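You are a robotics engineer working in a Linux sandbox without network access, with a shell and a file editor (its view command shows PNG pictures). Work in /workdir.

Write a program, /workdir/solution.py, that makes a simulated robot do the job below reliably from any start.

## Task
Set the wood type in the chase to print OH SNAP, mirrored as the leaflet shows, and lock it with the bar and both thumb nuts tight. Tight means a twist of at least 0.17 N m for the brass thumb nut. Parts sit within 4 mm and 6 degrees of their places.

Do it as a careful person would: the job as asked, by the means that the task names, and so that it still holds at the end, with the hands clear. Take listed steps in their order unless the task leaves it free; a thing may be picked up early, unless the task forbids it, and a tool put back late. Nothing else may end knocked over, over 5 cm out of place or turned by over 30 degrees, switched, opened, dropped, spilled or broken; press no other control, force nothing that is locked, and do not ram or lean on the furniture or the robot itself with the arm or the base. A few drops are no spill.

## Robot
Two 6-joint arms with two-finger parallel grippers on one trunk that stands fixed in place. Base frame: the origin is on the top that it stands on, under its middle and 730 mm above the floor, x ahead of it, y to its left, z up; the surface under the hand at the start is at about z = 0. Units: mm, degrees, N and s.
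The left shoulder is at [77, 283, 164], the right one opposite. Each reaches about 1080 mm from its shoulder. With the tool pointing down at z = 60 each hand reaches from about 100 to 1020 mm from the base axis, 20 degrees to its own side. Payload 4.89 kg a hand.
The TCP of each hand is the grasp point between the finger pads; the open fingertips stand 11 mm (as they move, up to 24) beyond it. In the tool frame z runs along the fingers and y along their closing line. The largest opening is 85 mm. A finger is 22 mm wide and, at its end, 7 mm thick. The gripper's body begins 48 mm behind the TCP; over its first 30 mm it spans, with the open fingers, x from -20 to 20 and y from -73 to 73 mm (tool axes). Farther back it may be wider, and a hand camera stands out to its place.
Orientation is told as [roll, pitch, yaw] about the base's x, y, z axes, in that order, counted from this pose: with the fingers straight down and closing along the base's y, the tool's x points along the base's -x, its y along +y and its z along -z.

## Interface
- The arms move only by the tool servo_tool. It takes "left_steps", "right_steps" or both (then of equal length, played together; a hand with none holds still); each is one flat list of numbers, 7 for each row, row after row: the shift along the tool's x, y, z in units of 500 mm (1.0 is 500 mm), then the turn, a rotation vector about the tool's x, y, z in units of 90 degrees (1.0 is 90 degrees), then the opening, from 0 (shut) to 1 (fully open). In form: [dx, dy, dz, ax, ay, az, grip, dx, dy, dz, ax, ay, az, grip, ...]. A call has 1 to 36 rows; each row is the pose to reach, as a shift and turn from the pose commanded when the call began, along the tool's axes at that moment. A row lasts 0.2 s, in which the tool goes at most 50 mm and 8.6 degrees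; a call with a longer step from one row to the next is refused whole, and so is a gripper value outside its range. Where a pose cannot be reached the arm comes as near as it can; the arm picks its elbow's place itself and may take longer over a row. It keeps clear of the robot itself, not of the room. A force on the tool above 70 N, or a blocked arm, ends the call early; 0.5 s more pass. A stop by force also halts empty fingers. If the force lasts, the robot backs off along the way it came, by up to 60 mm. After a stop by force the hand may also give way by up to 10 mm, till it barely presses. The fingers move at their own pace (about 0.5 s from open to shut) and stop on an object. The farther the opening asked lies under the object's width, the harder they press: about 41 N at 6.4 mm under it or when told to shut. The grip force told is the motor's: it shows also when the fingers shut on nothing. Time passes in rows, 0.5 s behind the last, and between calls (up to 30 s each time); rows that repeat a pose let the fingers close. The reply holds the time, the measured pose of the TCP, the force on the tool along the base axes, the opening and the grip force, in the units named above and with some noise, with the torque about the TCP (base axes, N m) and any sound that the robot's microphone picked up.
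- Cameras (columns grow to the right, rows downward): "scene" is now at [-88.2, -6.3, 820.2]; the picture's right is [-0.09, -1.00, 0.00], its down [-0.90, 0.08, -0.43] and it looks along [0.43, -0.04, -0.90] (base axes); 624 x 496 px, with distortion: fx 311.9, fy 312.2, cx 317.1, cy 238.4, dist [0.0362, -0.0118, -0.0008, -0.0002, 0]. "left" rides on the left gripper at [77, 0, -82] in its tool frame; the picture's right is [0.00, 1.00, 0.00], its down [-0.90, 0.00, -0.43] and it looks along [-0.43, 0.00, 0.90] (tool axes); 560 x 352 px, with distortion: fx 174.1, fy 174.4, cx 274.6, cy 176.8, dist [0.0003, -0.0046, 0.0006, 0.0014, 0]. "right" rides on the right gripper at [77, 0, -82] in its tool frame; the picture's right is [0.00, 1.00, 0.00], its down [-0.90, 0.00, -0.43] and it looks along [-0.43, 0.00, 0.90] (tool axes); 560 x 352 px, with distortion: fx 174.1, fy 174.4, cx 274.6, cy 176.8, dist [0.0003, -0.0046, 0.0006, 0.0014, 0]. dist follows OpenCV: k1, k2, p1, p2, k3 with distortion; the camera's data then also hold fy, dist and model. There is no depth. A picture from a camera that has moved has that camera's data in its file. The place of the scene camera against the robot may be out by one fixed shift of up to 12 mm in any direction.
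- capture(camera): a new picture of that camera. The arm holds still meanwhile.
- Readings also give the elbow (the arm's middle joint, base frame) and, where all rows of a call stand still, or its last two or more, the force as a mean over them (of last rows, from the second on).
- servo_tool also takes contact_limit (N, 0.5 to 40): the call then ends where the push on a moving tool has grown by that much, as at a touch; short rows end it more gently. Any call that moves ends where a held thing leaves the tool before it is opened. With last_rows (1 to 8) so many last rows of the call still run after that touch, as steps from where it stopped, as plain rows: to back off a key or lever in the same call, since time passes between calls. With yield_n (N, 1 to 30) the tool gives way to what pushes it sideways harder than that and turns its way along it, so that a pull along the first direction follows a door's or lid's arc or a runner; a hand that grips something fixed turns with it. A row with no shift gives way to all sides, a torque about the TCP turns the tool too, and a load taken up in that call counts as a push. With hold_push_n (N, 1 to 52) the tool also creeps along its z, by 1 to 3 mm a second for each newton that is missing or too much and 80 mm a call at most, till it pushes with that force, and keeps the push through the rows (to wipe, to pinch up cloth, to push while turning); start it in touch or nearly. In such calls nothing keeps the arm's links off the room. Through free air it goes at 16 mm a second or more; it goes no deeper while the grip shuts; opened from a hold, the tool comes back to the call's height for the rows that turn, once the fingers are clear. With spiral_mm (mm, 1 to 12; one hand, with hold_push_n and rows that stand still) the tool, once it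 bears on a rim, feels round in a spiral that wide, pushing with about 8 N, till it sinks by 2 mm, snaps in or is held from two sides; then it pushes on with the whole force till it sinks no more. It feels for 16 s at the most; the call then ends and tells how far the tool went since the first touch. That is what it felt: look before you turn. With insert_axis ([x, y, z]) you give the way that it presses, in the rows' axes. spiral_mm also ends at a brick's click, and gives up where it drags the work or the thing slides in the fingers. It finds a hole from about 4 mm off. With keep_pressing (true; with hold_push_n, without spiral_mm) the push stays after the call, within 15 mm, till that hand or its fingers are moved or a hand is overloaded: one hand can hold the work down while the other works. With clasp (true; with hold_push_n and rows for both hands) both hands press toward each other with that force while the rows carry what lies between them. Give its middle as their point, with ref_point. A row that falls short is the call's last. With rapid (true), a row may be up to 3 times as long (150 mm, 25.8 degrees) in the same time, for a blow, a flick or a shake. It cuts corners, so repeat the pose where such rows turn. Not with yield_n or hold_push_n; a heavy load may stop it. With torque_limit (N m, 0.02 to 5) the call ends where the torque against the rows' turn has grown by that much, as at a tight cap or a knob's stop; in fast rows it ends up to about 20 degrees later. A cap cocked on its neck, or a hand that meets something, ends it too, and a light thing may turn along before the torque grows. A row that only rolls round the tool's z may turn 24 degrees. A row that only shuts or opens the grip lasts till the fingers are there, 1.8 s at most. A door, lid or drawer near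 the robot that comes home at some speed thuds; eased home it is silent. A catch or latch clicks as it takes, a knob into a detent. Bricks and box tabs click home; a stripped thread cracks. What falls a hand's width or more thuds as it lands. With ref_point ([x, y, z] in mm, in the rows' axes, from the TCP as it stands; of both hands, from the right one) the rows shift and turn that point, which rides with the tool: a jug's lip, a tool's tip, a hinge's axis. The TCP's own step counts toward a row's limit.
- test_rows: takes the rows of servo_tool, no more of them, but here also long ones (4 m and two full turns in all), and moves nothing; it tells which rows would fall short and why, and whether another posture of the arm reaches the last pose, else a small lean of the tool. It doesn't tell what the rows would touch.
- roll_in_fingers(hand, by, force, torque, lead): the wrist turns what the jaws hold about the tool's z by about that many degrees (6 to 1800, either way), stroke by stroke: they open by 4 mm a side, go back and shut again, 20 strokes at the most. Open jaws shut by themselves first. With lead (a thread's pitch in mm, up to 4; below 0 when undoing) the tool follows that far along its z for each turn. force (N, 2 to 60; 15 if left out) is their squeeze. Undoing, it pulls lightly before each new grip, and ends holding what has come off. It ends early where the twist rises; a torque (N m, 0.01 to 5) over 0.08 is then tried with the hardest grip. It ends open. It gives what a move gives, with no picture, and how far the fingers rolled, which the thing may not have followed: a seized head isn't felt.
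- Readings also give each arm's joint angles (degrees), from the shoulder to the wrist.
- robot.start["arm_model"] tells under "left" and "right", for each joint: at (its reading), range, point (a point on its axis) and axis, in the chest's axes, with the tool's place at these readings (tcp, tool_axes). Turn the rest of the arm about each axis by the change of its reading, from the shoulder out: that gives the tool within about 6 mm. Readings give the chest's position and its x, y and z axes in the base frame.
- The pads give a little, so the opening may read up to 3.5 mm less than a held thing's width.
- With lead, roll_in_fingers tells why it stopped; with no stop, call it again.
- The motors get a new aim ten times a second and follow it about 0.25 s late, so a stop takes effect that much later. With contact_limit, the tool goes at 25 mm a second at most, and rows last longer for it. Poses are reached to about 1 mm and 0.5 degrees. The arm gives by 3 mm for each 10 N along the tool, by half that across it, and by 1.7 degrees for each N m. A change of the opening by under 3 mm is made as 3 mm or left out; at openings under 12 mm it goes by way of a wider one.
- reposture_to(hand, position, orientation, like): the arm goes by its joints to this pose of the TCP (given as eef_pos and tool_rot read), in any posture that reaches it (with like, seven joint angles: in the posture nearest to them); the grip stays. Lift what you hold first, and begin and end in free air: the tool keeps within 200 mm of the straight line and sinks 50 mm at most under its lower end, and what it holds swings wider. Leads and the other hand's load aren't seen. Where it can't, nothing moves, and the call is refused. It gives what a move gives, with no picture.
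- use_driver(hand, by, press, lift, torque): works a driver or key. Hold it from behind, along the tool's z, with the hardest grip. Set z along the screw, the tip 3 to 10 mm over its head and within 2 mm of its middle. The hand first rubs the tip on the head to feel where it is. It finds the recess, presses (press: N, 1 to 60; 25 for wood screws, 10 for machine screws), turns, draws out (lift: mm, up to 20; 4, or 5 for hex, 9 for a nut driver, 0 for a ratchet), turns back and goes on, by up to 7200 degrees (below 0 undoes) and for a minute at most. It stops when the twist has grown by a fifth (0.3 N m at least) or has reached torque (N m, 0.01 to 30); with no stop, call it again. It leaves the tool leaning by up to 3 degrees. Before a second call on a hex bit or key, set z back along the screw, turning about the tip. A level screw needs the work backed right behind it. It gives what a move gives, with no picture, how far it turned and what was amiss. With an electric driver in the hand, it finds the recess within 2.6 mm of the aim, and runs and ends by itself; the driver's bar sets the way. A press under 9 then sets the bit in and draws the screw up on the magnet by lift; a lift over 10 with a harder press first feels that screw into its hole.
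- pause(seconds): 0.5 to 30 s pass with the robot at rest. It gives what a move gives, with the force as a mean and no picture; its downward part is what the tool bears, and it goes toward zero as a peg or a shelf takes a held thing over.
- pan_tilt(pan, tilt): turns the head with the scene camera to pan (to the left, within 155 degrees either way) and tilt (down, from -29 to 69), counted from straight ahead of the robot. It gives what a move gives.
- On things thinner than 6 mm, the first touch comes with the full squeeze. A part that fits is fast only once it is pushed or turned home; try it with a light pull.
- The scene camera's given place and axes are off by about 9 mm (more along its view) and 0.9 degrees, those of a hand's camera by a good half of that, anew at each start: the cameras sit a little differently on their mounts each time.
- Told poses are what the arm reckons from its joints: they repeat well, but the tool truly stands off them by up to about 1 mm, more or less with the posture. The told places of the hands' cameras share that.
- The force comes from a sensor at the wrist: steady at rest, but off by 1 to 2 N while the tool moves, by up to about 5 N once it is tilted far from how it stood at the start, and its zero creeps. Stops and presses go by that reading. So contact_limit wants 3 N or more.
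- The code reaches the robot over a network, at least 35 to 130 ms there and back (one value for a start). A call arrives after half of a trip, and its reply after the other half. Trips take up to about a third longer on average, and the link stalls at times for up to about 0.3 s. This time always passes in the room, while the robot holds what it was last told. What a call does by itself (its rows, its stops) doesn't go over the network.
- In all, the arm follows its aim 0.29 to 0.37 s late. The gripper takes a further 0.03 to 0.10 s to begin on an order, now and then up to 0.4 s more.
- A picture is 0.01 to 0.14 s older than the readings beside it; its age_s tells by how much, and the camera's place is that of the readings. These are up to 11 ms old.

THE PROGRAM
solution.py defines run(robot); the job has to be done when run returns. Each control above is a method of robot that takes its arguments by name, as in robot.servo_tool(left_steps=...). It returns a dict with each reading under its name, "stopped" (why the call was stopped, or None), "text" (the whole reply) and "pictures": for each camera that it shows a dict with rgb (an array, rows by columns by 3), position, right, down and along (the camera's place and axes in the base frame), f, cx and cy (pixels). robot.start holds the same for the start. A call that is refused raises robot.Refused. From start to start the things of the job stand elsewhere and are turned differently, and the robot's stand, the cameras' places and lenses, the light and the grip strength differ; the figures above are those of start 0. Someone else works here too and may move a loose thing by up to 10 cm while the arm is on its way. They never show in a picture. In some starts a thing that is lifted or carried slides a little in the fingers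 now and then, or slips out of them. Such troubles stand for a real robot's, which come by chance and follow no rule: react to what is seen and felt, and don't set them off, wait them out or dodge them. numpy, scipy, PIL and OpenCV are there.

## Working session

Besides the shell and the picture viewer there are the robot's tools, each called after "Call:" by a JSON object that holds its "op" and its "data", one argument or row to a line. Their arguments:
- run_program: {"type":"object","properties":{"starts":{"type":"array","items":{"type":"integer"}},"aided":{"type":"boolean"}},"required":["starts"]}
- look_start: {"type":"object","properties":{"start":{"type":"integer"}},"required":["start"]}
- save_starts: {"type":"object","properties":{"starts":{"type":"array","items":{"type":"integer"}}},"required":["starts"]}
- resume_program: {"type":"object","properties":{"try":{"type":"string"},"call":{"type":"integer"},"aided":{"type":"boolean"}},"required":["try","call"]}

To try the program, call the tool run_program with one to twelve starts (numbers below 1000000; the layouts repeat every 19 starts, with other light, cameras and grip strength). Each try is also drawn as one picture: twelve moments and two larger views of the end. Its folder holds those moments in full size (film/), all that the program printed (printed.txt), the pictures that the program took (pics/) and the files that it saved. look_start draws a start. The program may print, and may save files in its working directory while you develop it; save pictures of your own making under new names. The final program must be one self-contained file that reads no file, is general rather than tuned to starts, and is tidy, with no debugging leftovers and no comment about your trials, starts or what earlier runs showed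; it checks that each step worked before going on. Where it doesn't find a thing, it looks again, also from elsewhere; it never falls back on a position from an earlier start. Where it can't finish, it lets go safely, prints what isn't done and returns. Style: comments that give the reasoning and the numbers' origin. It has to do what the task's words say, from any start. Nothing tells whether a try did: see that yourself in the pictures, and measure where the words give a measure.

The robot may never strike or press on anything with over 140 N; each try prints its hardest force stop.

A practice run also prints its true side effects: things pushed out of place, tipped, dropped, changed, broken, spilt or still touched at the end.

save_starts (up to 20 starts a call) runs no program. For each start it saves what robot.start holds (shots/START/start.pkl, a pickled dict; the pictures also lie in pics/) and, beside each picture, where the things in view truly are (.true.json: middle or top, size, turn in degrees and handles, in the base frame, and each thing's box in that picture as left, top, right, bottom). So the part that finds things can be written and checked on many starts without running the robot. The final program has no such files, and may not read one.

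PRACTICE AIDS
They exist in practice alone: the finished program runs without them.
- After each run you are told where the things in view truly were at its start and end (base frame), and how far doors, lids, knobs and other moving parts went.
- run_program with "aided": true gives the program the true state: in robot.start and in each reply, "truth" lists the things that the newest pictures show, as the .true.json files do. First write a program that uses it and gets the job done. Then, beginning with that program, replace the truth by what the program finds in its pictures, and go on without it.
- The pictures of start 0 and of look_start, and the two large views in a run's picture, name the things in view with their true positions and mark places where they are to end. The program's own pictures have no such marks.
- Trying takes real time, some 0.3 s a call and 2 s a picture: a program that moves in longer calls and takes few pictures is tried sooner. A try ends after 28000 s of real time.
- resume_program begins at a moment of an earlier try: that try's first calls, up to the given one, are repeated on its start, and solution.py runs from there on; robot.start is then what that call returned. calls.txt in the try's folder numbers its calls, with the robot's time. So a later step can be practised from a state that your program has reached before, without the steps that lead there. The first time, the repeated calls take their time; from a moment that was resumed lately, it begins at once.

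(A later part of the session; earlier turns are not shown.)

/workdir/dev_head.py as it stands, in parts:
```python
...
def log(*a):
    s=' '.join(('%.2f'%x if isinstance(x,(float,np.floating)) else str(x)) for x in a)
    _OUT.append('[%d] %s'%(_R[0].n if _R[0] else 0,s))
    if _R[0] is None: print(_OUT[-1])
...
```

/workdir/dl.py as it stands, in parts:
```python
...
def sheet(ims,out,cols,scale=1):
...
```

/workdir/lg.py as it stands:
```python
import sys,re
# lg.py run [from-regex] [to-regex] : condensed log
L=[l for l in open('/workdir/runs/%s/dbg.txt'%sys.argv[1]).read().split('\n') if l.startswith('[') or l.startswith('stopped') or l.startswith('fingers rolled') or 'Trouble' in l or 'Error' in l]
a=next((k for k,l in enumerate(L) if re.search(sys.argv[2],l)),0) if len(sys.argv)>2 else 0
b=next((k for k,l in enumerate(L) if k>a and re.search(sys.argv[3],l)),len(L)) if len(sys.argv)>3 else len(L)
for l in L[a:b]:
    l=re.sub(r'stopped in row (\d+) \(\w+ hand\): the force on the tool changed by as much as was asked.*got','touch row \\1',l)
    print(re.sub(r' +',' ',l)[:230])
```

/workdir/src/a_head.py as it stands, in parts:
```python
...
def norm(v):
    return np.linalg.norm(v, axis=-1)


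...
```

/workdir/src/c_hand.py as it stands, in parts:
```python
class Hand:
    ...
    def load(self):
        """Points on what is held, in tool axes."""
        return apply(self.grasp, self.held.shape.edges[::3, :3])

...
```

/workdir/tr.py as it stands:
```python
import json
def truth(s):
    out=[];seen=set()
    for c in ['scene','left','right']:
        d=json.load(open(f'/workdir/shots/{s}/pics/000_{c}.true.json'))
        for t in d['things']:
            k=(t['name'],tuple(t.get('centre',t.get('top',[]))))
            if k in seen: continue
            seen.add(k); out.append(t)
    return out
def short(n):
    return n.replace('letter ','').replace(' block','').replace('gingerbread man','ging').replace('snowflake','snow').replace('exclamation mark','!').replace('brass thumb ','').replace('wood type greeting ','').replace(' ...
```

Call:
{"op": "run_program", "data": {
  "starts": [1900,1909,1911,1912,1901,1903,1904,1905]
}}

```text
start 1900: the program ran to its end; ended at 1239 s after 584 calls; force stops 0; side effects: none; picture: runs/018_start1900/film.png
truly, at the start (base frame, mm): gingerbread man block middle [256.0, -369.0, 23.0], turned -141.0 degrees; letter o block middle [377.0, 221.0, 23.0], turned 159.0 degrees; letter h block middle [381.0, -437.0, 17.0], turned 167.0 degrees; snowflake block middle [242.0, 378.0, 17.0], turned -90.0 degrees; letter s block middle [475.0, -33.0, 23.0], turned -118.0 degrees; letter n block middle [204.0, 240.0, 23.0], turned -110.0 degrees; letter a block middle [366.0, 334.0, 23.0], turned -123.0 degrees; letter p block middle [193.0, -121.0, 23.0], turned -158.0 degrees; exclamation mark block middle [441.0, 161.0, 23.0], turned -122.0 degrees; line spacer middle [457.0, 288.0, 17.0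], turned 111.0 degrees; locking bar middle [186.0, 14.0, 16.0], turned 68.0 degrees; brass thumb nut middle [337.0, -225.0, 16.0], turned 18.0 degrees; brass thumb nut middle [308.0, -434.0, 5.0], turned 111.0 degrees; wood type greeting leaflet middle [610.0, -30.0, 133.0], turned -90.0 degrees; letter e block middle [345.0, -280.0, 23.0], turned -83.0 degrees; printing chase middle [370.0, -30.0, 27.0], turned -90.0 degrees
truly, at the end (base frame, mm): gingerbread man block middle [400.0, -73.0, 33.0], turned -90.0 degrees; letter o block middle [400.0, -45.0, 33.0], turned 90.0 degrees; letter h block middle [400.0, -18.0, 33.0], turned -90.0 degrees; snowflake block middle [400.0, 11.0, 33.0], turned -90.0 degrees; letter s block middle [348.0, -77.0, 33.0], turned 90.0 degrees; letter n block middle [348.0, -52.0, 33.0], turned 91.0 degrees; letter a block middle [348.0, -26.0, 33.0], turned -90.0 degrees; letter p block middle [348.0, 0.0, 33.0], turned -89.0 degrees; exclamation mark block middle [348.0, 20.0, 33.0], turned -90.0 degrees; line spacer middle [374.0, -31.0, 27.0], turned 90.0 degrees; locking bar middle [319.0, -30.0, 27.0], turned 90.0 degrees; brass thumb nut middle [318.0, 56.0, 38.0], turned -91.0 degrees; brass thumb nut middle [319.0, -116.0, 38.0], turned -39.0 degrees; white tray middle [230.0, -630.0, 14.0], turned -90.0 degrees; box leaflet middle [519.0, 880.0, 133.0], turned -90.0 degrees
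The type is set and locked.

start 1909: the program ran to its end; ended at 1703 s after 1229 calls; force stops 0; side effects: none; picture: runs/018_start1909/film.png
truly, at the start (base frame, mm): gingerbread man block middle [172.0, -221.0, 16.0], turned -174.0 degrees; letter o block middle [327.0, 187.0, 23.0], turned -12.0 degrees; letter h block middle [471.0, -488.0, 23.0], turned 113.0 degrees; snowflake block middle [172.0, 8.0, 17.0], turned 175.0 degrees; letter s block middle [435.0, -328.0, 23.0], turned 5.0 degrees; letter n block middle [225.0, 213.0, 23.0], turned -74.0 degrees; letter a block middle [313.0, 244.0, 23.0], turned -134.0 degrees; exclamation mark block middle [488.0, -4.0, 23.0], turned 20.0 degrees; line spacer middle [461.0, 161.0, 17.0], turned -70.0 degrees; locking bar middle [231.0, -170.0, 17.0], turned 90.0 degrees; brass thumb nut middle [396.0, -279.0, 16.0], turned 113.0 degrees; brass thumb nut middle [377.0, -501.0, 16.0], turned 42.0 degrees; wood type greeting leaflet middle [610.0, -130.0, 133.0], turned -90.0 degrees; printing chase middle [370.0, -130.0, 27.0], turned -90.0 degrees; letter e block middle [345.0, -380.0, 23.0], turned -83.0 degrees; letter t block middle [260.0, 115.0, 23.0], turned -96.0 degrees
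truly, at the end (base frame, mm): gingerbread man block middle [403.0, -173.0, 33.0], turned -90.0 degrees; letter o block middle [403.0, -145.0, 33.0], turned -90.0 degrees; letter h block middle [403.0, -119.0, 33.0], turned -90.0 degrees; snowflake block middle [403.0, -90.0, 33.0], turned -90.0 degrees; letter s block middle [351.0, -177.0, 33.0], turned -90.0 degrees; letter n block middle [351.0, -152.0, 33.0], turned -90.0 degrees; letter a block middle [351.0, -125.0, 33.0], turned -90.0 degrees; letter p block middle [149.0, -366.0, 12.0], turned -78.0 degrees; exclamation mark block middle [488.0, -4.0, 23.0], turned 20.0 degrees; line spacer middle [377.0, -130.0, 27.0], turned -90.0 degrees; locking bar middle [231.0, -170.0, 17.0], turned 90.0 degrees; brass thumb nut middle [396.0, -279.0, 16.0], turned 113.0 degrees; brass thumb nut middle [377.0, -501.0, 16.0], turned 42.0 degrees; box leaflet middle [519.0, 780.0, 133.0], turned -90.0 degrees; letter e block middle [345.0, -380.0, 23.0], turned -83.0 degrees
truly, parts that move: window handle turns from 0 (shut) to 90 (open) degrees: 0 at the start, 0 to 0 on the way, 0 at the end
Trying again: the P did not come up
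Trying again: the P is not where it was
Trying again: the P did not come up
Trying again: the P did not come up
Trying again: the P did not come up
Trying again: the P did not come up
Trying again: the P did not come up
Trying again: the P is not where it was
Trying again: the fingers met something beside the P
Trying again: no grip on the P was found
Trying again: the P did not come up
Trying again: the P did not come up
Trying again: the P did not come up
Trying again: the P did not come up
Trying again: the P is not where it was
Trying again: the P did not come up
Stopped, because the P could not be set. Not done: P, !, bar, nut, nut.

start 1911: the program ran to its end; ended at 1049 s after 489 calls; force stops 0; side effects: none; picture: runs/018_start1911/film.png
truly, at the start (base frame, mm): gingerbread man block middle [208.0, -198.0, 23.0], turned 94.0 degrees; letter o block middle [313.0, 353.0, 23.0], turned -67.0 degrees; letter h block middle [397.0, -389.0, 23.0], turned -117.0 degrees; snowflake block middle [100.0, 206.0, 12.0], turned 36.0 degrees; letter s block middle [299.0, -235.0, 23.0], turned 177.0 degrees; letter n block middle [93.0, 130.0, 12.0], turned -95.0 degrees; letter a block middle [394.0, 342.0, 23.0], turned -5.0 degrees; letter p block middle [183.0, -97.0, 23.0], turned -129.0 degrees; exclamation mark block middle [255.0, 162.0, 23.0], turned -36.0 degrees; line spacer middle [356.0, 275.0, 17.0], turned -164.0 degrees; locking bar middle [165.0, 67.0, 17.0], turned -93.0 degrees; brass thumb nut middle [429.0, 25.0, 16.0], turned 52.0 degrees; brass thumb nut middle [442.0, -331.0, 16.0], turned -90.0 degrees; wood type greeting leaflet middle [564.0, 70.0, 133.0], turned -89.0 degrees; printing chase middle [320.0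, -30.0, 27.0], turned -90.0 degrees; letter e block middle [295.0, -280.0, 23.0], turned -83.0 degrees
truly, at the end (base frame, mm): gingerbread man block middle [351.0, -74.0, 33.0], turned -89.0 degrees; letter o block middle [351.0, -45.0, 33.0], turned -89.0 degrees; letter h block middle [351.0, -19.0, 33.0], turned 91.0 degrees; snowflake block middle [350.0, 10.0, 33.0], turned 91.0 degrees; letter s block middle [299.0, -77.0, 33.0], turned -89.0 degrees; letter n block middle [299.0, -52.0, 33.0], turned -89.0 degrees; letter a block middle [298.0, -25.0, 33.0], turned -89.0 degrees; letter p block middle [298.0, 1.0, 33.0], turned -89.0 degrees; exclamation mark block middle [298.0, 20.0, 33.0], turned -89.0 degrees; line spacer middle [325.0, -31.0, 27.0], turned 90.0 degrees; locking bar middle [269.0, -31.0, 27.0], turned -89.0 degrees; brass thumb nut middle [270.0, -117.0, 38.0], turned 166.0 degrees; brass thumb nut middle [269.0, 55.0, 38.0], turned 176.0 degrees; box leaflet middle [469.0, 880.0, 133.0], turned -90.0 degrees
truly, parts that move: window handle turns from 0 (shut) to 90 (open) degrees: 0 at the start, 0 to 0 on the way, 0 at the end
The type is set and locked.

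start 1912: the program ran to its end; ended at 1221 s after 583 calls; force stops 0; side effects: none; picture: runs/018_start1912/film.png
truly, at the start (base frame, mm): gingerbread man block middle [202.0, -180.0, 23.0], turned -97.0 degrees; letter o block middle [484.0, 228.0, 23.0], turned 155.0 degrees; letter h block middle [410.0, -417.0, 23.0], turned 69.0 degrees; letter s block middle [481.0, -59.0, 23.0], turned -81.0 degrees; letter n block middle [192.0, 67.0, 23.0], turned -13.0 degrees; letter a block middle [309.0, 302.0, 23.0], turned 136.0 degrees; letter p block middle [253.0, -393.0, 23.0], turned -13.0 degrees; exclamation mark block middle [384.0, 147.0, 23.0], turned -22.0 degrees; line spacer middle [433.0, 313.0, 17.0], turned -130.0 degrees; locking bar middle [265.0, -175.0, 17.0], turned 93.0 degrees; brass thumb nut middle [483.0, -193.0, 16.0], turned 174.0 degrees; brass thumb nut middle [414.0, -278.0, 16.0], turned -15.0 degrees; wood type greeting leaflet middle [610.0, -30.0, 133.0], turned -90.0 degrees; printing chase middle [370.0, -30.0, 27.0], turned -90.0 degrees; blue project board middle [345.0, -30.0, 6.0], turned -90.0 degrees; letter e block middle [345.0, -280.0, 23.0], turned -83.0 degrees
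truly, at the end (base frame, mm): gingerbread man block middle [400.0, -74.0, 33.0], turned -90.0 degrees; letter o block middle [400.0, -46.0, 33.0], turned 90.0 degrees; letter h block middle [400.0, -20.0, 33.0], turned -90.0 degrees; snowflake block middle [400.0, 9.0, 33.0], turned 90.0 degrees; letter s block middle [348.0, -78.0, 33.0], turned -90.0 degrees; letter n block middle [348.0, -53.0, 33.0], turned -90.0 degrees; letter a block middle [348.0, -27.0, 33.0], turned -90.0 degrees; letter p block middle [348.0, -1.0, 33.0], turned -90.0 degrees; exclamation mark block middle [348.0, 20.0, 33.0], turned -90.0 degrees; line spacer middle [374.0, -31.0, 27.0], turned -90.0 degrees; locking bar middle [319.0, -31.0, 27.0], turned 90.0 degrees; brass thumb nut middle [319.0, -117.0, 38.0], turned -123.0 degrees; brass thumb nut middle [318.0, 55.0, 38.0], turned -122.0 degrees; white tray middle [230.0, -630.0, 14.0], turned -90.0 degrees; box leaflet middle [519.0, 880.0, 133.0], turned -90.0 degrees
Trying again: the P was not gripped
The type is set and locked.

start 1901: the program ran to its end; ended at 1758 s after 921 calls; force stops 0; side effects: none; picture: runs/018_start1901/film.png
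truly, at the start (base frame, mm): gingerbread man block middle [179.0, -69.0, 19.0], turned 79.0 degrees; letter o block middle [294.0, 253.0, 23.0], turned 38.0 degrees; letter h block middle [526.0, -179.0, 13.0], turned 101.0 degrees; letter s block middle [482.0, 53.0, 23.0], turned -88.0 degrees; letter n block middle [151.0, 257.0, 12.0], turned 107.0 degrees; letter a block middle [300.0, 449.0, 23.0], turned -80.0 degrees; letter p block middle [214.0, -272.0, 23.0], turned -21.0 degrees; exclamation mark block middle [474.0, 138.0, 23.0], turned 157.0 degrees; line spacer middle [402.0, 437.0, 17.0], turned -119.0 degrees; locking bar middle [265.0, 47.0, 17.0], turned -87.0 degrees; brass thumb nut middle [476.0, -1.0, 16.0], turned 12.0 degrees; brass thumb nut middle [386.0, -285.0, 16.0], turned -160.0 degrees; wood type greeting leaflet middle [610.0, 70.0, 133.0], turned -90.0 degrees; printing chase middle [370.0, 70.0, 27.0], turned -90.0 degrees; blue project board middle [345.0, 70.0, 6.0], turned -90.0 degrees; letter e block middle [345.0, -180.0, 23.0], turned -83.0 degrees
truly, at the end (base frame, mm): gingerbread man block middle [398.0, 27.0, 33.0], turned -91.0 degrees; letter o block middle [398.0, 55.0, 33.0], turned 89.0 degrees; letter h block middle [399.0, 81.0, 33.0], turned 89.0 degrees; snowflake block middle [399.0, 110.0, 33.0], turned 89.0 degrees; letter s block middle [345.0, 25.0, 33.0], turned -92.0 degrees; letter n block middle [346.0, 50.0, 33.0], turned -91.0 degrees; letter a block middle [347.0, 76.0, 33.0], turned -91.0 degrees; letter p block middle [347.0, 102.0, 33.0], turned -91.0 degrees; exclamation mark block middle [347.0, 122.0, 33.0], turned -91.0 degrees; line spacer middle [372.0, 70.0, 27.0], turned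 -91.0 degrees; locking bar middle [318.0, 71.0, 27.0], turned -91.0 degrees; brass thumb nut middle [316.0, -15.0, 38.0], turned 120.0 degrees; brass thumb nut middle [319.0, 157.0, 38.0], turned -82.0 degrees; white tray middle [230.0, -530.0, 14.0], turned -90.0 degrees
Trying again: the snowflake slipped out
Trying again: the A slipped out
Trying again: the nut slipped out
The type is set and locked.

start 1903: the program ran to its end; ended at 1235 s after 600 calls; force stops 0; side effects: none; picture: runs/018_start1903/film.png
truly, at the start (base frame, mm): gingerbread man block middle [231.0, -122.0, 23.0], turned -7.0 degrees; letter o block middle [354.0, 188.0, 23.0], turned -92.0 degrees; letter h block middle [328.0, -426.0, 23.0], turned -81.0 degrees; snowflake block middle [194.0, 192.0, 23.0], turned 95.0 degrees; letter s block middle [428.0, -261.0, 23.0], turned -80.0 degrees; letter n block middle [230.0, 273.0, 23.0], turned 33.0 degrees; letter a block middle [426.0, 300.0, 23.0], turned 179.0 degrees; letter p block middle [158.0, -289.0, 12.0], turned 29.0 degrees; exclamation mark block middle [353.0, 82.0, 23.0], turned -99.0 degrees; line spacer middle [486.0, 230.0, 17.0], turned 147.0 degrees; locking bar middle [121.0, 9.0, 6.0], turned 91.0 degrees; brass thumb nut middle [296.0, -281.0, 16.0], turned -154.0 degrees; brass thumb nut middle [468.0, -327.0, 16.0], turned 146.0 degrees; wood type greeting leaflet middle [612.0, -84.0, 133.0], turned -89.0 degrees; printing chase middle [370.0, -80.0, 27.0], turned -90.0 degrees; blue project board middle [345.0, -80.0, 6.0], turned -90.0 degrees
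truly, at the end (base frame, mm): gingerbread man block middle [401.0, -124.0, 33.0], turned -90.0 degrees; letter o block middle [401.0, -96.0, 33.0], turned -90.0 degrees; letter h block middle [401.0, -69.0, 33.0], turned 90.0 degrees; snowflake block middle [401.0, -40.0, 33.0], turned -90.0 degrees; letter s block middle [348.0, -128.0, 33.0], turned 89.0 degrees; letter n block middle [348.0, -103.0, 33.0], turned -90.0 degrees; letter a block middle [348.0, -76.0, 33.0], turned -90.0 degrees; letter p block middle [348.0, -51.0, 33.0], turned -90.0 degrees; exclamation mark block middle [348.0, -31.0, 33.0], turned -90.0 degrees; line spacer middle [375.0, -81.0, 27.0], turned 90.0 degrees; locking bar middle [320.0, -81.0, 27.0], turned 90.0 degrees; brass thumb nut middle [319.0, 5.0, 38.0], turned -80.0 degrees; brass thumb nut middle [320.0, -167.0, 38.0], turned 20.0 degrees; box leaflet middle [519.0, 830.0, 133.0], turned -90.0 degrees; wooden stamp middle [290.0, 670.0, 11.0], turned -82.0 degrees; letter e block middle [345.0, -330.0, 23.0], turned -83.0 degrees
The type is set and locked.

start 1904: the program ran to its end; ended at 1337 s after 621 calls; force stops 0; side effects: none; picture: runs/018_start1904/film.png
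truly, at the start (base frame, mm): gingerbread man block middle [183.0, 25.0, 23.0], turned 127.0 degrees; letter o block middle [319.0, 314.0, 23.0], turned 177.0 degrees; letter h block middle [403.0, -252.0, 23.0], turned -168.0 degrees; snowflake block middle [122.0, 288.0, 17.0], turned -174.0 degrees; letter s block middle [429.0, -90.0, 23.0], turned -23.0 degrees; letter n block middle [155.0, 136.0, 23.0], turned 75.0 degrees; letter a block middle [247.0, 388.0, 23.0], turned -32.0 degrees; letter p block middle [180.0, -291.0, 23.0], turned -3.0 degrees; exclamation mark block middle [348.0, 198.0, 23.0], turned 20.0 degrees; line spacer middle [386.0, 371.0, 17.0], turned -165.0 degrees; locking bar middle [134.0, -89.0, 16.0], turned -173.0 degrees; brass thumb nut middle [258.0, -158.0, 16.0], turned 50.0 degrees; brass thumb nut middle [382.0, -351.0, 16.0], turned 179.0 degrees; wood type greeting leaflet middle [566.0, 15.0, 133.0], turned -90.0 degrees; printing chase middle [320.0, 20.0, 27.0], turned -90.0 degrees; blue project board middle [295.0, 20.0, 6.0], turned -90.0 degrees
truly, at the end (base frame, mm): gingerbread man block middle [350.0, -25.0, 33.0], turned -89.0 degrees; letter o block middle [350.0, 4.0, 33.0], turned 91.0 degrees; letter h block middle [350.0, 29.0, 33.0], turned 91.0 degrees; snowflake block middle [350.0, 58.0, 33.0], turned -89.0 degrees; letter s block middle [298.0, -29.0, 33.0], turned 91.0 degrees; letter n block middle [298.0, -4.0, 33.0], turned 91.0 degrees; letter a block middle [298.0, 22.0, 33.0], turned -89.0 degrees; letter p block middle [297.0, 48.0, 33.0], turned -90.0 degrees; exclamation mark block middle [297.0, 69.0, 33.0], turned -90.0 degrees; line spacer middle [324.0, 18.0, 27.0], turned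 -89.0 degrees; locking bar middle [268.0, 18.0, 27.0], turned -90.0 degrees; brass thumb nut middle [268.0, 104.0, 38.0], turned -73.0 degrees; brass thumb nut middle [269.0, -68.0, 38.0], turned 86.0 degrees
Trying again: the N slipped out
The type is set and locked.

start 1905: the program ran to its end; ended at 1569 s after 825 calls; force stops 0; side effects: none; picture: runs/018_start1905/film.png
truly, at the start (base frame, mm): gingerbread man block middle [120.0, -20.0, 17.0], turned -82.0 degrees; letter o block middle [274.0, 408.0, 23.0], turned 175.0 degrees; letter h block middle [483.0, -300.0, 13.0], turned 6.0 degrees; snowflake block middle [186.0, 189.0, 23.0], turned 106.0 degrees; letter s block middle [433.0, -176.0, 23.0], turned 176.0 degrees; letter n block middle [122.0, 269.0, 12.0], turned -89.0 degrees; letter a block middle [335.0, 279.0, 23.0], turned -112.0 degrees; letter p block middle [155.0, -208.0, 23.0], turned -11.0 degrees; exclamation mark block middle [285.0, 219.0, 23.0], turned -29.0 degrees; line spacer middle [456.0, 330.0, 16.0], turned 40.0 degrees; locking bar middle [94.0, -138.0, 14.0], turned 170.0 degrees; brass thumb nut middle [433.0, -91.0, 16.0], turned 82.0 degrees; brass thumb nut middle [387.0, -315.0, 16.0], turned 165.0 degrees; wood type greeting leaflet middle [562.0, 13.0, 133.0], turned -90.0 degrees; letter e block middle [295.0, -230.0, 23.0], turned -83.0 degrees; printing chase middle [320.0, 20.0, 27.0], turned -90.0 degrees
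truly, at the end (base frame, mm): gingerbread man block middle [351.0, -24.0, 33.0], turned -90.0 degrees; letter o block middle [351.0, 5.0, 33.0], turned -90.0 degrees; letter h block middle [351.0, 31.0, 33.0], turned -90.0 degrees; snowflake block middle [351.0, 60.0, 33.0], turned 90.0 degrees; letter s block middle [299.0, -27.0, 33.0], turned -90.0 degrees; letter n block middle [298.0, -3.0, 33.0], turned 90.0 degrees; letter a block middle [299.0, 24.0, 33.0], turned -90.0 degrees; letter p block middle [298.0, 50.0, 33.0], turned -90.0 degrees; exclamation mark block middle [298.0, 71.0, 33.0], turned -90.0 degrees; line spacer middle [325.0, 20.0, 27.0], turned 90.0 degrees; locking bar middle [269.0, 20.0, 27.0], turned 90.0 degrees; brass thumb nut middle [270.0, -67.0, 38.0], turned -42.0 degrees; brass thumb nut middle [269.0, 105.0, 38.0], turned 33.0 degrees
Trying again: the O slipped out
Trying again: the ! is not where it was
The type is set and locked.
```

```bash
cd /workdir; grep "survey P" runs/018_start1909/dbg.txt | head -2; python lg.py 018_start1909 'step P' | grep -v "CHECK\|survey\|board\|chase" | head -64 | cut -c1-210; python - <<'E'
from tr import *
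print([ (t['centre'],t['yaw'],t['tilt']) for t in truth(9) if 'letter p' in t['name']])
E
```

```text
[116] survey P [ 163. -369.   12.] tilt 0 sure 1 score 97 lead 43 share 0.65 match 0.95 
[188] survey P [ 163. -369.   12.] tilt 0 sure 1 score 89 lead 43 share 0.66 match 0.96 
[405] == step P cpu 97
[405] aside P right [0. 0. 0.] lean 29.99 grip [1. 0. 0.] [ 0. -0.5 -0.87] [ 0. 10.33 17.89] opening 42.00
[412] hover right P [ 160. -369. 12.] tilt 0 sure 1 score 20 lead 0 share 0.60 match nan 
[415] gripped 24.10 24.00 [-0.1 0.6 -1.9]
[420] SETBACK the P did not come up
[420] == step P cpu 98
[447] inspect 2 P [ 164. -368. 11.] tilt 0 sure 1 score 105 lead 44 share 0.73 match 0.94 
[447] aside P right [0. 0. 0.] lean 45.01 grip [1. 0. 0.] [ 0. -0.71 -0.71] [ 0. 14.6 14.6] opening 36.00
[455] hover right P [ 162. -370. 11.] tilt 0 sure 1 score -1 lead 0 share 0.00 match nan 
[455] SETBACK the P is not where it was
[455] == step P cpu 99
[472] inspect 2 P [ 165. -368. 11.] tilt 0 sure 1 score 90 lead 55 share 0.81 match 0.96 
[472] aside P right [0. 0. 0.] lean 45.06 grip [-1. -0. -0.] [ 0. -0.71 -0.71] [ 0. 14.6 14.6] opening 36.00
[485] hover right P [ 164. -368. 11.] tilt 0 sure 1 score 87 lead 0 share 0.77 match 0.94 
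[488] gripped 24.10 24.00 [-0.1 0.6 -1.9]
[493] SETBACK the P did not come up
[493] == step P cpu 100
[511] inspect 2 P [ 165. -369. 11.] tilt 0 sure 1 score 86 lead 67 share 0.76 match 0.94 
[522] hover right P [ 166. -366. 11.] tilt 0 sure 0 score 10 lead 0 share 0.66 match nan 
[527] stop right None [ 12.38 17.76 -13.97] [ 2.3 -0.8 3.9] [ 166. -355.7 47.8]
[527] dragged P [-38.64 10.35 0. ] [-13.62 4.28 1.1 ] [ 2.3 -0.8 3.9]
[530] == step P cpu 101
[545] inspect 2 P [ 150. -364. 11.] tilt 0 sure 1 score 84 lead 33 share 0.81 match 0.94 
[545] aside P left [0. 0. 0.] lean 15.03 grip [1. 0. 0.] [ 0. -0.26 -0.97] [ 0. 5.35 19.95] opening 42.00
[548] test left hand would fall short: row 2, 3, 4, (row 2: the arm would meet the robot's body; short by 8.0 mm and 0.0 degrees; no clear posture reaches the last pose from here)
[548] aside P right [0. 0. 0.] lean 30.03 grip [1. 0. 0.] [ 0. -0.5 -0.87] [ 0. 10.33 17.89] opening 42.00
[562] hover right P [ 149. -364. 11.] tilt 0 sure 1 score 20 lead 0 share 0.62 match nan 
[565] gripped 24.10 24.00 [-0.1 0.9 -2. ]
[570] SETBACK the P did not come up
[570] == step P cpu 102
[585] inspect 2 P [ 151. -364. 11.] tilt 0 sure 1 score 80 lead 25 share 0.81 match 0.94 
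[585] aside P left [0. 0. 0.] lean 30.02 grip [1. 0. 0.] [ 0. -0.5 -0.87] [ 0. 10.33 17.89] opening 42.00
[590] hover left P [ 151. -364. 11.] tilt 0 sure 1 score 15 lead 0 share 0.71 match nan 
[593] gripped 24.10 24.00 [-0.7 0. 1.6]
[598] SETBACK the P did not come up
[598] == step P cpu 103
[604] inspect 2 P [ 152. -364. 11.] tilt 0 sure 1 score 78 lead 30 share 0.76 match 0.94 
[604] aside P left [0. 0. 0.] lean 45.01 grip [-1. -0. -0.] [ 0. -0.71 -0.71] [ 0. 14.6 14.6] opening 42.00
[611] hover left P [ 152. -364. 11.] tilt 0 sure 1 score 80 lead 0 share 0.76 match 0.97 
[614] gripped 24.10 24.00 [-1.4 -0.9 2.4]
[619] SETBACK the P did not come up
[619] == step P cpu 104
[626] inspect 2 P [ 152. -364. 11.] tilt 0 sure 1 score 94 lead 38 share 0.79 match 0.93 
[635] test right hand would fall short: row 23 (row (row 23: the arm would meet the robot's body; short by 4.0 mm and 1.0 degrees; no clear posture reaches the last pose from here; it does with the tool
[636] test right hand would fall short: row 24 (row (row 24: the arm would meet the robot's body; short by 4.0 mm and 1.0 degrees; no clear posture reaches the last pose from here; it does with the tool
[640] hover right P [ 151. -366. 11.] tilt 0 sure 0 score 54 lead 0 share 0.68 match nan 
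[645] stop right None [ 6.68 37.85 -8.01] [ 0.2 -0.8 6.5] [ 159.3 -348.9 47.6]
[645] dragged P [-38.64 10.35 0. ] [-0.7 0.3 1.1] [ 0.2 -0.8 6.5]
[648] == step P cpu 105
[663] inspect 2 P [ 151. -364. 11.] tilt 0 sure 1 score 75 lead 25 share 0.83 match 0.93 
[663] aside P right [0. 0. 0.] lean 45.02 grip [1. 0. 0.] [ 0. -0.71 -0.71] [ 0. 14.6 14.6] opening 36.00
[676] hover right P [ 151. -363. 11.] tilt 0 sure 1 score 1 lead 0 share 0.80 match nan 
[679] gripped 24.10 24.00 [-0.4 0.7 -2.5]
[684] SETBACK the P did not come up
[684] == step P cpu 106
[699] inspect 2 P [ 150. -364. 11.] tilt 0 sure 1 score 77 lead 28 share 0.79 match 0.93 
[699] aside P left [0. 0. 0.] lean 45.01 grip [1. 0. 0.] [ 0. -0.71 -0.71] [ 0. 17.08 17.08] opening 42.00
[704] hover left P [ 150. -363. 11.] tilt 0 sure 1 score 6 lead 0 share 0.20 match nan 
[704] SETBACK the P is not where it was
[704] == step P cpu 106
[710] inspect 2 P [ 150. -364. 11.] tilt 0 sure 1 score 101 lead 49 share 0.79 match 0.93 
[710] aside P left [0. 0. 0.] lean 15.00 grip [1. 0. 0.] [ 0. -0.26 -0.97] [ 0. 5.35 19.95] opening 42.00
[711] test left hand would fall short: row 5, 6, 7, (row 5: the arm would meet the robot's body; short by 5.0 mm and 2.0 degrees; another posture of the arm reaches the last pose)
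[712] test left hand would fall short: row 6, 7, 8, (row 6: the arm would meet the robot's body; short by 5.0 mm and 2.0 degrees; another posture of the arm reaches the last pose)
[]Traceback (most recent call last):
  File "/workdir/lg.py", line 8, in <module>
    print(re.sub(r' +',' ',l)[:230])
    ~~~~~^^^^^^^^^^^^^^^^^^^^^^^^^^^
BrokenPipeError: [Errno 32] Broken pipe
```

```bash
cd /workdir && python - <<'E'
from dv import *
L=pickle.load(open('runs/018_start1909/log.pkl','rb'))
def show(a,b,s):
  for k in range(a,b):
    n,kw,r=L[k]
    if s+'_eef_pos' in r:
        rows=np.reshape(kw.get(s+'_steps',np.zeros(7)),(-1,7))
        print(k,n,len(rows),(rows[-1,:3]*500).round(1),r[s+'_eef_pos'],r[s+'_tool_rot'],r[s+'_force'],r[s+'_finger_gap'],str(r['stopped'])[:60])
show(413,421,'right');show(487,494,'right');show(592,599,'left');show(613,620,'left')
C,_=load('018_start1909')
s=[x for x in C if x['call'] in (412,485,611,604,447,545)]
sheet([x['pic']['rgb'] for x in s],'v/a.png',2,1.3)
E
grep -n "hover right P\|aside P\|gripped\|dragged" runs/009_start9/dbg.txt | head
```

```text
413 servo_tool 2 [-2.5 -1.1 21.4] [180.6, -363.8, 49.3] [-0.1, -30.2, -166.5] [0.3, 0.4, -1.9] 41.5 None
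414 servo_tool 10 [ 0.1 -0.  22.1] [169.9, -366.3, 29.6] [0.0, -30.1, -166.5] [-0.4, 0.5, -2.1] 41.5 None
415 servo_tool 4 [0. 0. 0.] [169.9, -366.3, 29.7] [0.0, -30.1, -166.5] [-0.1, 0.6, -1.9] 24.1 None
416 servo_tool 7 [ 19.3  -5.7 -18.1] [177.9, -361.6, 31.8] [-0.1, -30.5, -166.4] [-1.3, 0.5, -2.5] 24.1 stopped in row 5 (right hand): the force on the tool changed
417 servo_tool 5 [-6.5  2.7  6.2] [170.8, -366.6, 30.0] [0.2, -29.6, -166.7] [0.1, 0.8, -0.7] 24.1 None
418 servo_tool 4 [0. 0. 0.] [170.8, -366.6, 30.0] [0.2, -29.6, -166.7] [-0.6, 0.4, -2.1] 32.8 None
419 servo_tool 7 [ -0.   0. -42.] [190.2, -362.5, 66.0] [0.2, -29.7, -166.7] [-0.2, 0.3, -2.8] 32.8 None
420 servo_tool 4 [0. 0. 0.] [190.2, -362.5, 66.0] [0.2, -29.7, -166.7] [-0.7, 0.8, -2.7] 84.7 None
487 servo_tool 10 [-0.1  0.  22. ] [178.3, -365.2, 25.5] [0.4, 45.3, 13.8] [0.0, 0.4, -2.8] 35.7 None
488 servo_tool 4 [0. 0. 0.] [178.3, -365.2, 25.6] [0.1, 44.9, 13.6] [-0.1, 0.6, -1.9] 24.1 None
489 servo_tool 6 [-11.2   4.4 -19.7] [184.8, -361.8, 28.1] [0.3, 44.8, 13.7] [-1.5, 0.9, -3.4] 24.1 stopped in row 4 (right hand): the force on the tool changed
490 servo_tool 4 [ 3.3 -1.7  6.5] [178.7, -365.3, 25.7] [-0.3, 45.5, 13.3] [-0.1, 0.4, -2.5] 24.1 None
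491 servo_tool 4 [0. 0. 0.] [178.7, -365.3, 25.7] [-0.3, 45.5, 13.3] [0.0, 0.1, -2.9] 32.8 None
492 servo_tool 7 [ -0.   0. -42.] [208.0, -358.2, 55.1] [-0.3, 45.5, 13.3] [-1.1, 0.3, -3.2] 32.8 None
493 servo_tool 4 [0. 0. 0.] [208.0, -358.2, 55.0] [-0.3, 45.5, 13.3] [-0.7, 0.3, -3.4] 85.3 None
592 servo_tool 10 [ 0.2  0.  21.8] [160.6, -361.1, 29.9] [0.0, -29.9, -167.0] [-0.9, -0.4, 0.9] 42.0 None
593 servo_tool 4 [0. 0. 0.] [160.7, -361.1, 30.1] [0.0, -29.9, -167.0] [-0.7, 0.0, 1.6] 24.1 None
594 servo_tool 8 [ 23.9  -9.6 -20.7] [181.4, -349.1, 34.2] [0.0, -30.2, -167.1] [-2.6, 0.1, 0.4] 24.1 stopped in row 8 (left hand): the force on the tool changed 
595 servo_tool 11 [-17.3   7.6  15.4] [161.8, -362.3, 30.0] [0.0, -30.1, -167.1] [0.3, 0.6, 3.6] 24.1 None
596 servo_tool 4 [0. 0. 0.] [160.7, -362.3, 29.2] [0.1, -30.1, -167.1] [-1.1, 0.0, 0.9] 32.8 None
597 servo_tool 7 [ -0.   0. -42.] [181.7, -357.6, 66.2] [0.1, -30.1, -167.1] [-1.7, -0.3, 0.6] 32.8 None
598 servo_tool 4 [0. 0. 0.] [181.6, -357.6, 66.1] [0.1, -30.1, -167.1] [-1.9, -0.2, 0.3] 85.3 None
613 servo_tool 10 [ 0.1  0.1 22.1] [166.0, -361.1, 25.6] [0.0, 44.9, 12.5] [-1.3, -1.0, 1.7] 42.0 None
614 servo_tool 4 [0. 0. 0.] [166.0, -361.1, 25.7] [0.0, 44.9, 12.5] [-1.4, -0.9, 2.4] 24.1 None
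615 servo_tool 8 [-17.6   9.2 -26.1] [186.3, -348.6, 30.0] [0.0, 45.0, 12.6] [-2.8, -0.4, 1.0] 24.1 stopped in row 8 (left hand): the force on the tool changed 
616 servo_tool 11 [12.9 -7.9 18.9] [166.7, -361.8, 26.0] [0.0, 44.9, 12.5] [-0.9, -0.4, 1.0] 24.1 None
617 servo_tool 4 [0. 0. 0.] [166.8, -361.7, 26.0] [0.0, 44.9, 12.5] [-1.2, -0.5, 1.2] 32.8 None
618 servo_tool 7 [  0.   0. -42.] [195.2, -355.5, 55.8] [0.0, 44.9, 12.5] [-1.1, -0.7, 1.1] 32.8 None
619 servo_tool 4 [0. 0. 0.] [195.1, -355.5, 55.7] [0.0, 44.9, 12.5] [-1.1, -0.6, 1.0] 85.3 None
28:[95] gripped 18.00 18.00 [0.  0.6 0.6]
38:[114] gripped 34.00 34.00 [-0.1  0.9  1.9]
50:[135] gripped 34.00 34.00 [0.  0.3 1.1]
61:[155] gripped 34.00 34.00 [ 0.3 -0.7  0.9]
72:[178] gripped 34.00 34.00 [-0.5  0.6  1.6]
83:[201] gripped 34.00 34.00 [-0.6 -0.1  2.2]
94:[221] gripped 34.00 34.00 [-0.6  0.9  0.5]
105:[240] gripped 34.00 34.00 [ 0.  -0.9  0.2]
123:[295] gripped 34.00 34.00 [0.3 0.1 0.8]
133:[308] aside P right [0. 0. 0.] lean 29.92
```

View /workdir/v/a.png

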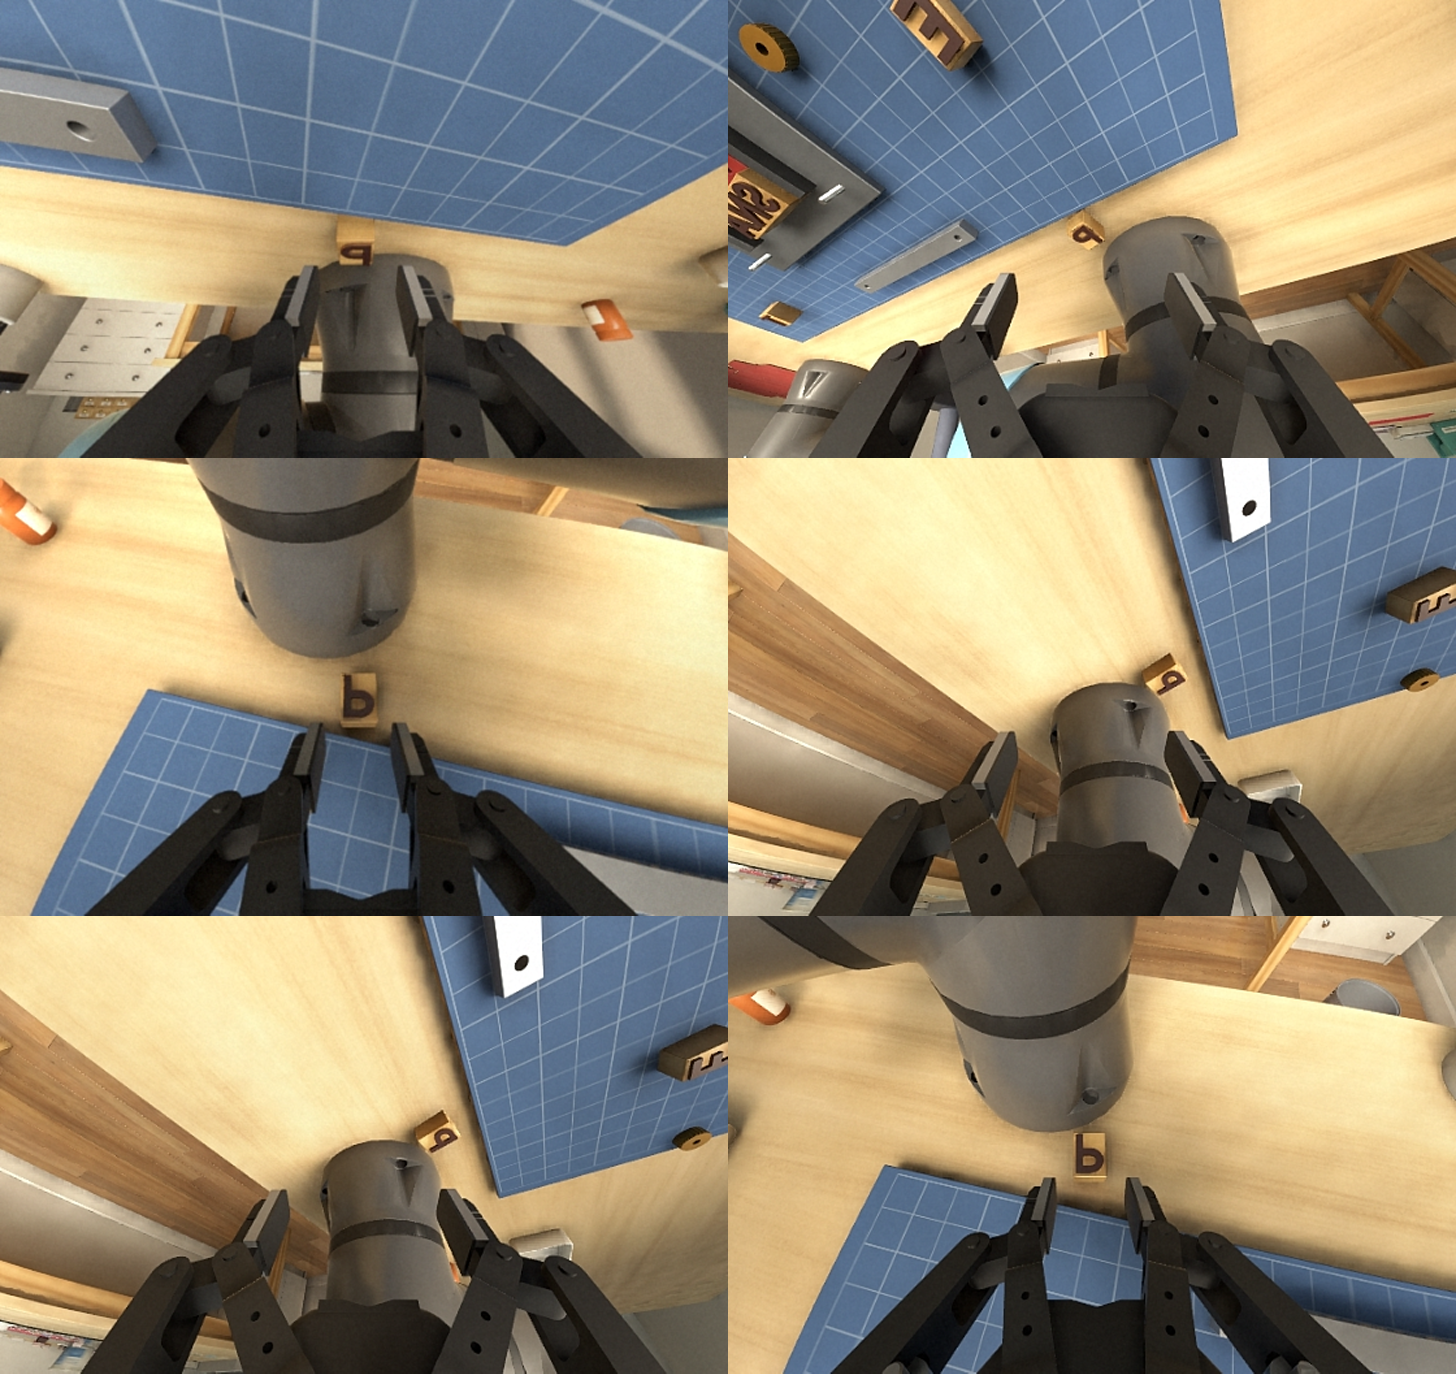

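```bash
cd /workdir && python - <<'E'
from dv import *
L=pickle.load(open('runs/014_start6/log.pkl','rb'))
n=0
for k,(nm,kw,r) in enumerate(L):
    if nm=='servo_tool' and r.get('stopped') and k>400 and 'contact_limit' in kw:
        s='left' if 'left_steps' in kw else 'right'
        p=L[k-1][2]
        if s+'_eef_pos' not in p: continue
        rows=np.reshape(kw[s+'_steps'],(-1,7))
        if abs(r[s+'_finger_gap']-22)<2 and n<12:
            n+=1;print(k,s,p[s+'_eef_pos'],'->',r[s+'_eef_pos'],r[s+'_tool_rot'],r[s+'_force'],r[s+'_torque'],kw['contact_limit'])
E
grep "hover.* bar" runs/014_start6/dbg.txt | head -8 | cut -c1-140; python - <<'E'
import sys;sys.path.insert(0,'/workdir')
from tr import *
import numpy as np
for s in range(19):
  for t in truth(s):
    if any(w in t['name'] for w in('block','nut','spacer','bar')):
        c=np.array(t['centre']);y=np.radians(t['yaw']);R=np.array([[np.cos(y),-np.sin(y)],[np.sin(y),np.cos(y)]]);h=np.array(t['size'][:2])/2
        P=np.array([[a,b] for a in np.linspace(-1,1,21) for b in(-1,0,1)])*h@R.T+c[:2]
        d=min(np.linalg.norm(P-[60,420*q],axis=1).min() for q in(1,-1));m=np.linalg.norm(P,axis=1).min()
        if d<135 or m<80: print(s,short(t['name']),c,t['yaw'],t['tilt'],'foot %.0f mast %.0f'%(d,m))
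E
grep -h "hover.* P" runs/009_start9/dbg.txt | head -2 | cut -c1-120
```

```text
535 right [49.0, 225.0, 29.6] -> [48.8, 225.3, 54.3] [-0.2, -0.1, 97.2] [0.2, 0.6, -0.5] [-0.07, 0.01, 0.02] 6
554 right [50.0, 214.4, 30.3] -> [49.8, 214.1, 62.0] [-0.1, -0.5, -83.2] [0.1, 0.8, -0.6] [-0.13, 0.0, 0.0] 6
574 right [48.7, 226.4, 30.1] -> [48.7, 226.0, 53.6] [0.1, -0.2, 96.8] [0.3, 0.3, -1.0] [-0.03, 0.04, 0.01] 6
593 right [49.6, 227.2, 30.0] -> [49.3, 227.0, 53.7] [-0.2, -0.5, 96.9] [0.3, 0.6, -0.7] [-0.1, 0.03, 0.01] 6
612 right [51.3, 215.7, 30.6] -> [50.9, 216.1, 58.6] [-0.1, -0.4, -83.0] [0.2, 0.6, -0.2] [-0.09, 0.01, 0.02] 6
632 right [50.0, 228.2, 30.9] -> [49.9, 228.1, 54.5] [-0.1, -0.2, 97.1] [0.1, 0.3, -0.2] [-0.04, 0.02, -0.01] 6
651 right [51.6, 217.5, 30.7] -> [51.7, 217.6, 54.4] [0.1, -0.3, -82.9] [-0.1, 0.5, -1.1] [-0.07, -0.02, 0.01] 6
671 right [48.8, 240.8, 30.8] -> [48.4, 240.1, 54.7] [-0.2, -0.3, 97.1] [-0.2, 0.5, -0.4] [-0.02, -0.01, -0.01] 6
690 right [52.2, 217.3, 31.0] -> [51.8, 217.7, 54.6] [-0.1, 0.0, -82.9] [0.2, 0.2, -0.3] [-0.05, 0.01, -0.02] 6
710 right [49.7, 241.7, 30.5] -> [50.4, 241.1, 53.7] [0.1, -0.3, 97.0] [0.2, 0.2, -0.4] [0.0, 0.03, -0.01] 6
729 right [53.2, 217.6, 30.6] -> [53.1, 217.1, 53.9] [0.0, -0.6, 97.6] [0.6, 0.0, 0.0] [-0.01, 0.1, 0.01] 6
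748 right [49.7, 241.8, 30.4] -> [50.0, 241.1, 54.4] [0.0, -0.4, 97.6] [0.7, 0.2, -0.6] [-0.02, 0.11, -0.01] 6
[531] hover right bar [ 49. 225.   6.] tilt 0 sure 1 score 245 lead 0 share 0.88 match 1.00 | bar d [-0.5 -0.5  0.1] tilt 0
[550] hover right bar [ 49. 226.   6.] tilt 0 sure 1 score 296 lead 0 share 0.86 match 1.00 | bar d [ 0.3 -0.2 -0. ] tilt 0
[570] hover right bar [ 49. 226.   6.] tilt 0 sure 1 score 242 lead 0 share 0.88 match 1.00 | bar d [-0.9 -0.5 -0.2] tilt 0
[589] hover right bar [ 49. 227.   6.] tilt 0 sure 1 score 238 lead 0 share 0.84 match 1.00 | bar d [-0.2 -0.2 -0.1] tilt 0
[608] hover right bar [ 49. 228.   6.] tilt 0 sure 1 score 298 lead 0 share 0.92 match 1.00 | bar d [-0.4  0.1 -0.2] tilt 0
[628] hover right bar [ 50. 228.   6.] tilt 0 sure 1 score 238 lead 0 share 0.84 match 1.00 | bar d [ 0.1 -0.2 -0.2] tilt 0
[647] hover right bar [ 50. 229.   6.] tilt 0 sure 1 score 297 lead 0 share 0.88 match 1.00 | bar d [-0.1 -0.3 -0.2] tilt 0
[667] hover right bar [ 50. 229.   6.] tilt 0 sure 1 score 253 lead 0 share 0.84 match 1.00 | bar d [-0.3  0.  -0.2] tilt 0
4 snow [122. 288.  17.] -174.0 23 foot 125 mast 290
6 bar [ 48. 225.   6.] -83.0 0 foot 95 mast 134
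10 n [190. 472.  19.] 39.0 22 foot 123 mast 489
14 n [170. 314.  12.] 20.0 0 foot 132 mast 336
[314] hover right P [ 165. -367.   13.] tilt 0 sure 1 score 18 lead 0 share 0.50 match 0.00 | P d [-2.4 -0.8 -0.8] tilt 
[371] hover right P [ 164. -367.   12.] tilt 0 sure 1 score 14 lead 0 share 0.67 match 0.00 | P d [-0.6 -0.5 -0.4] tilt 
```

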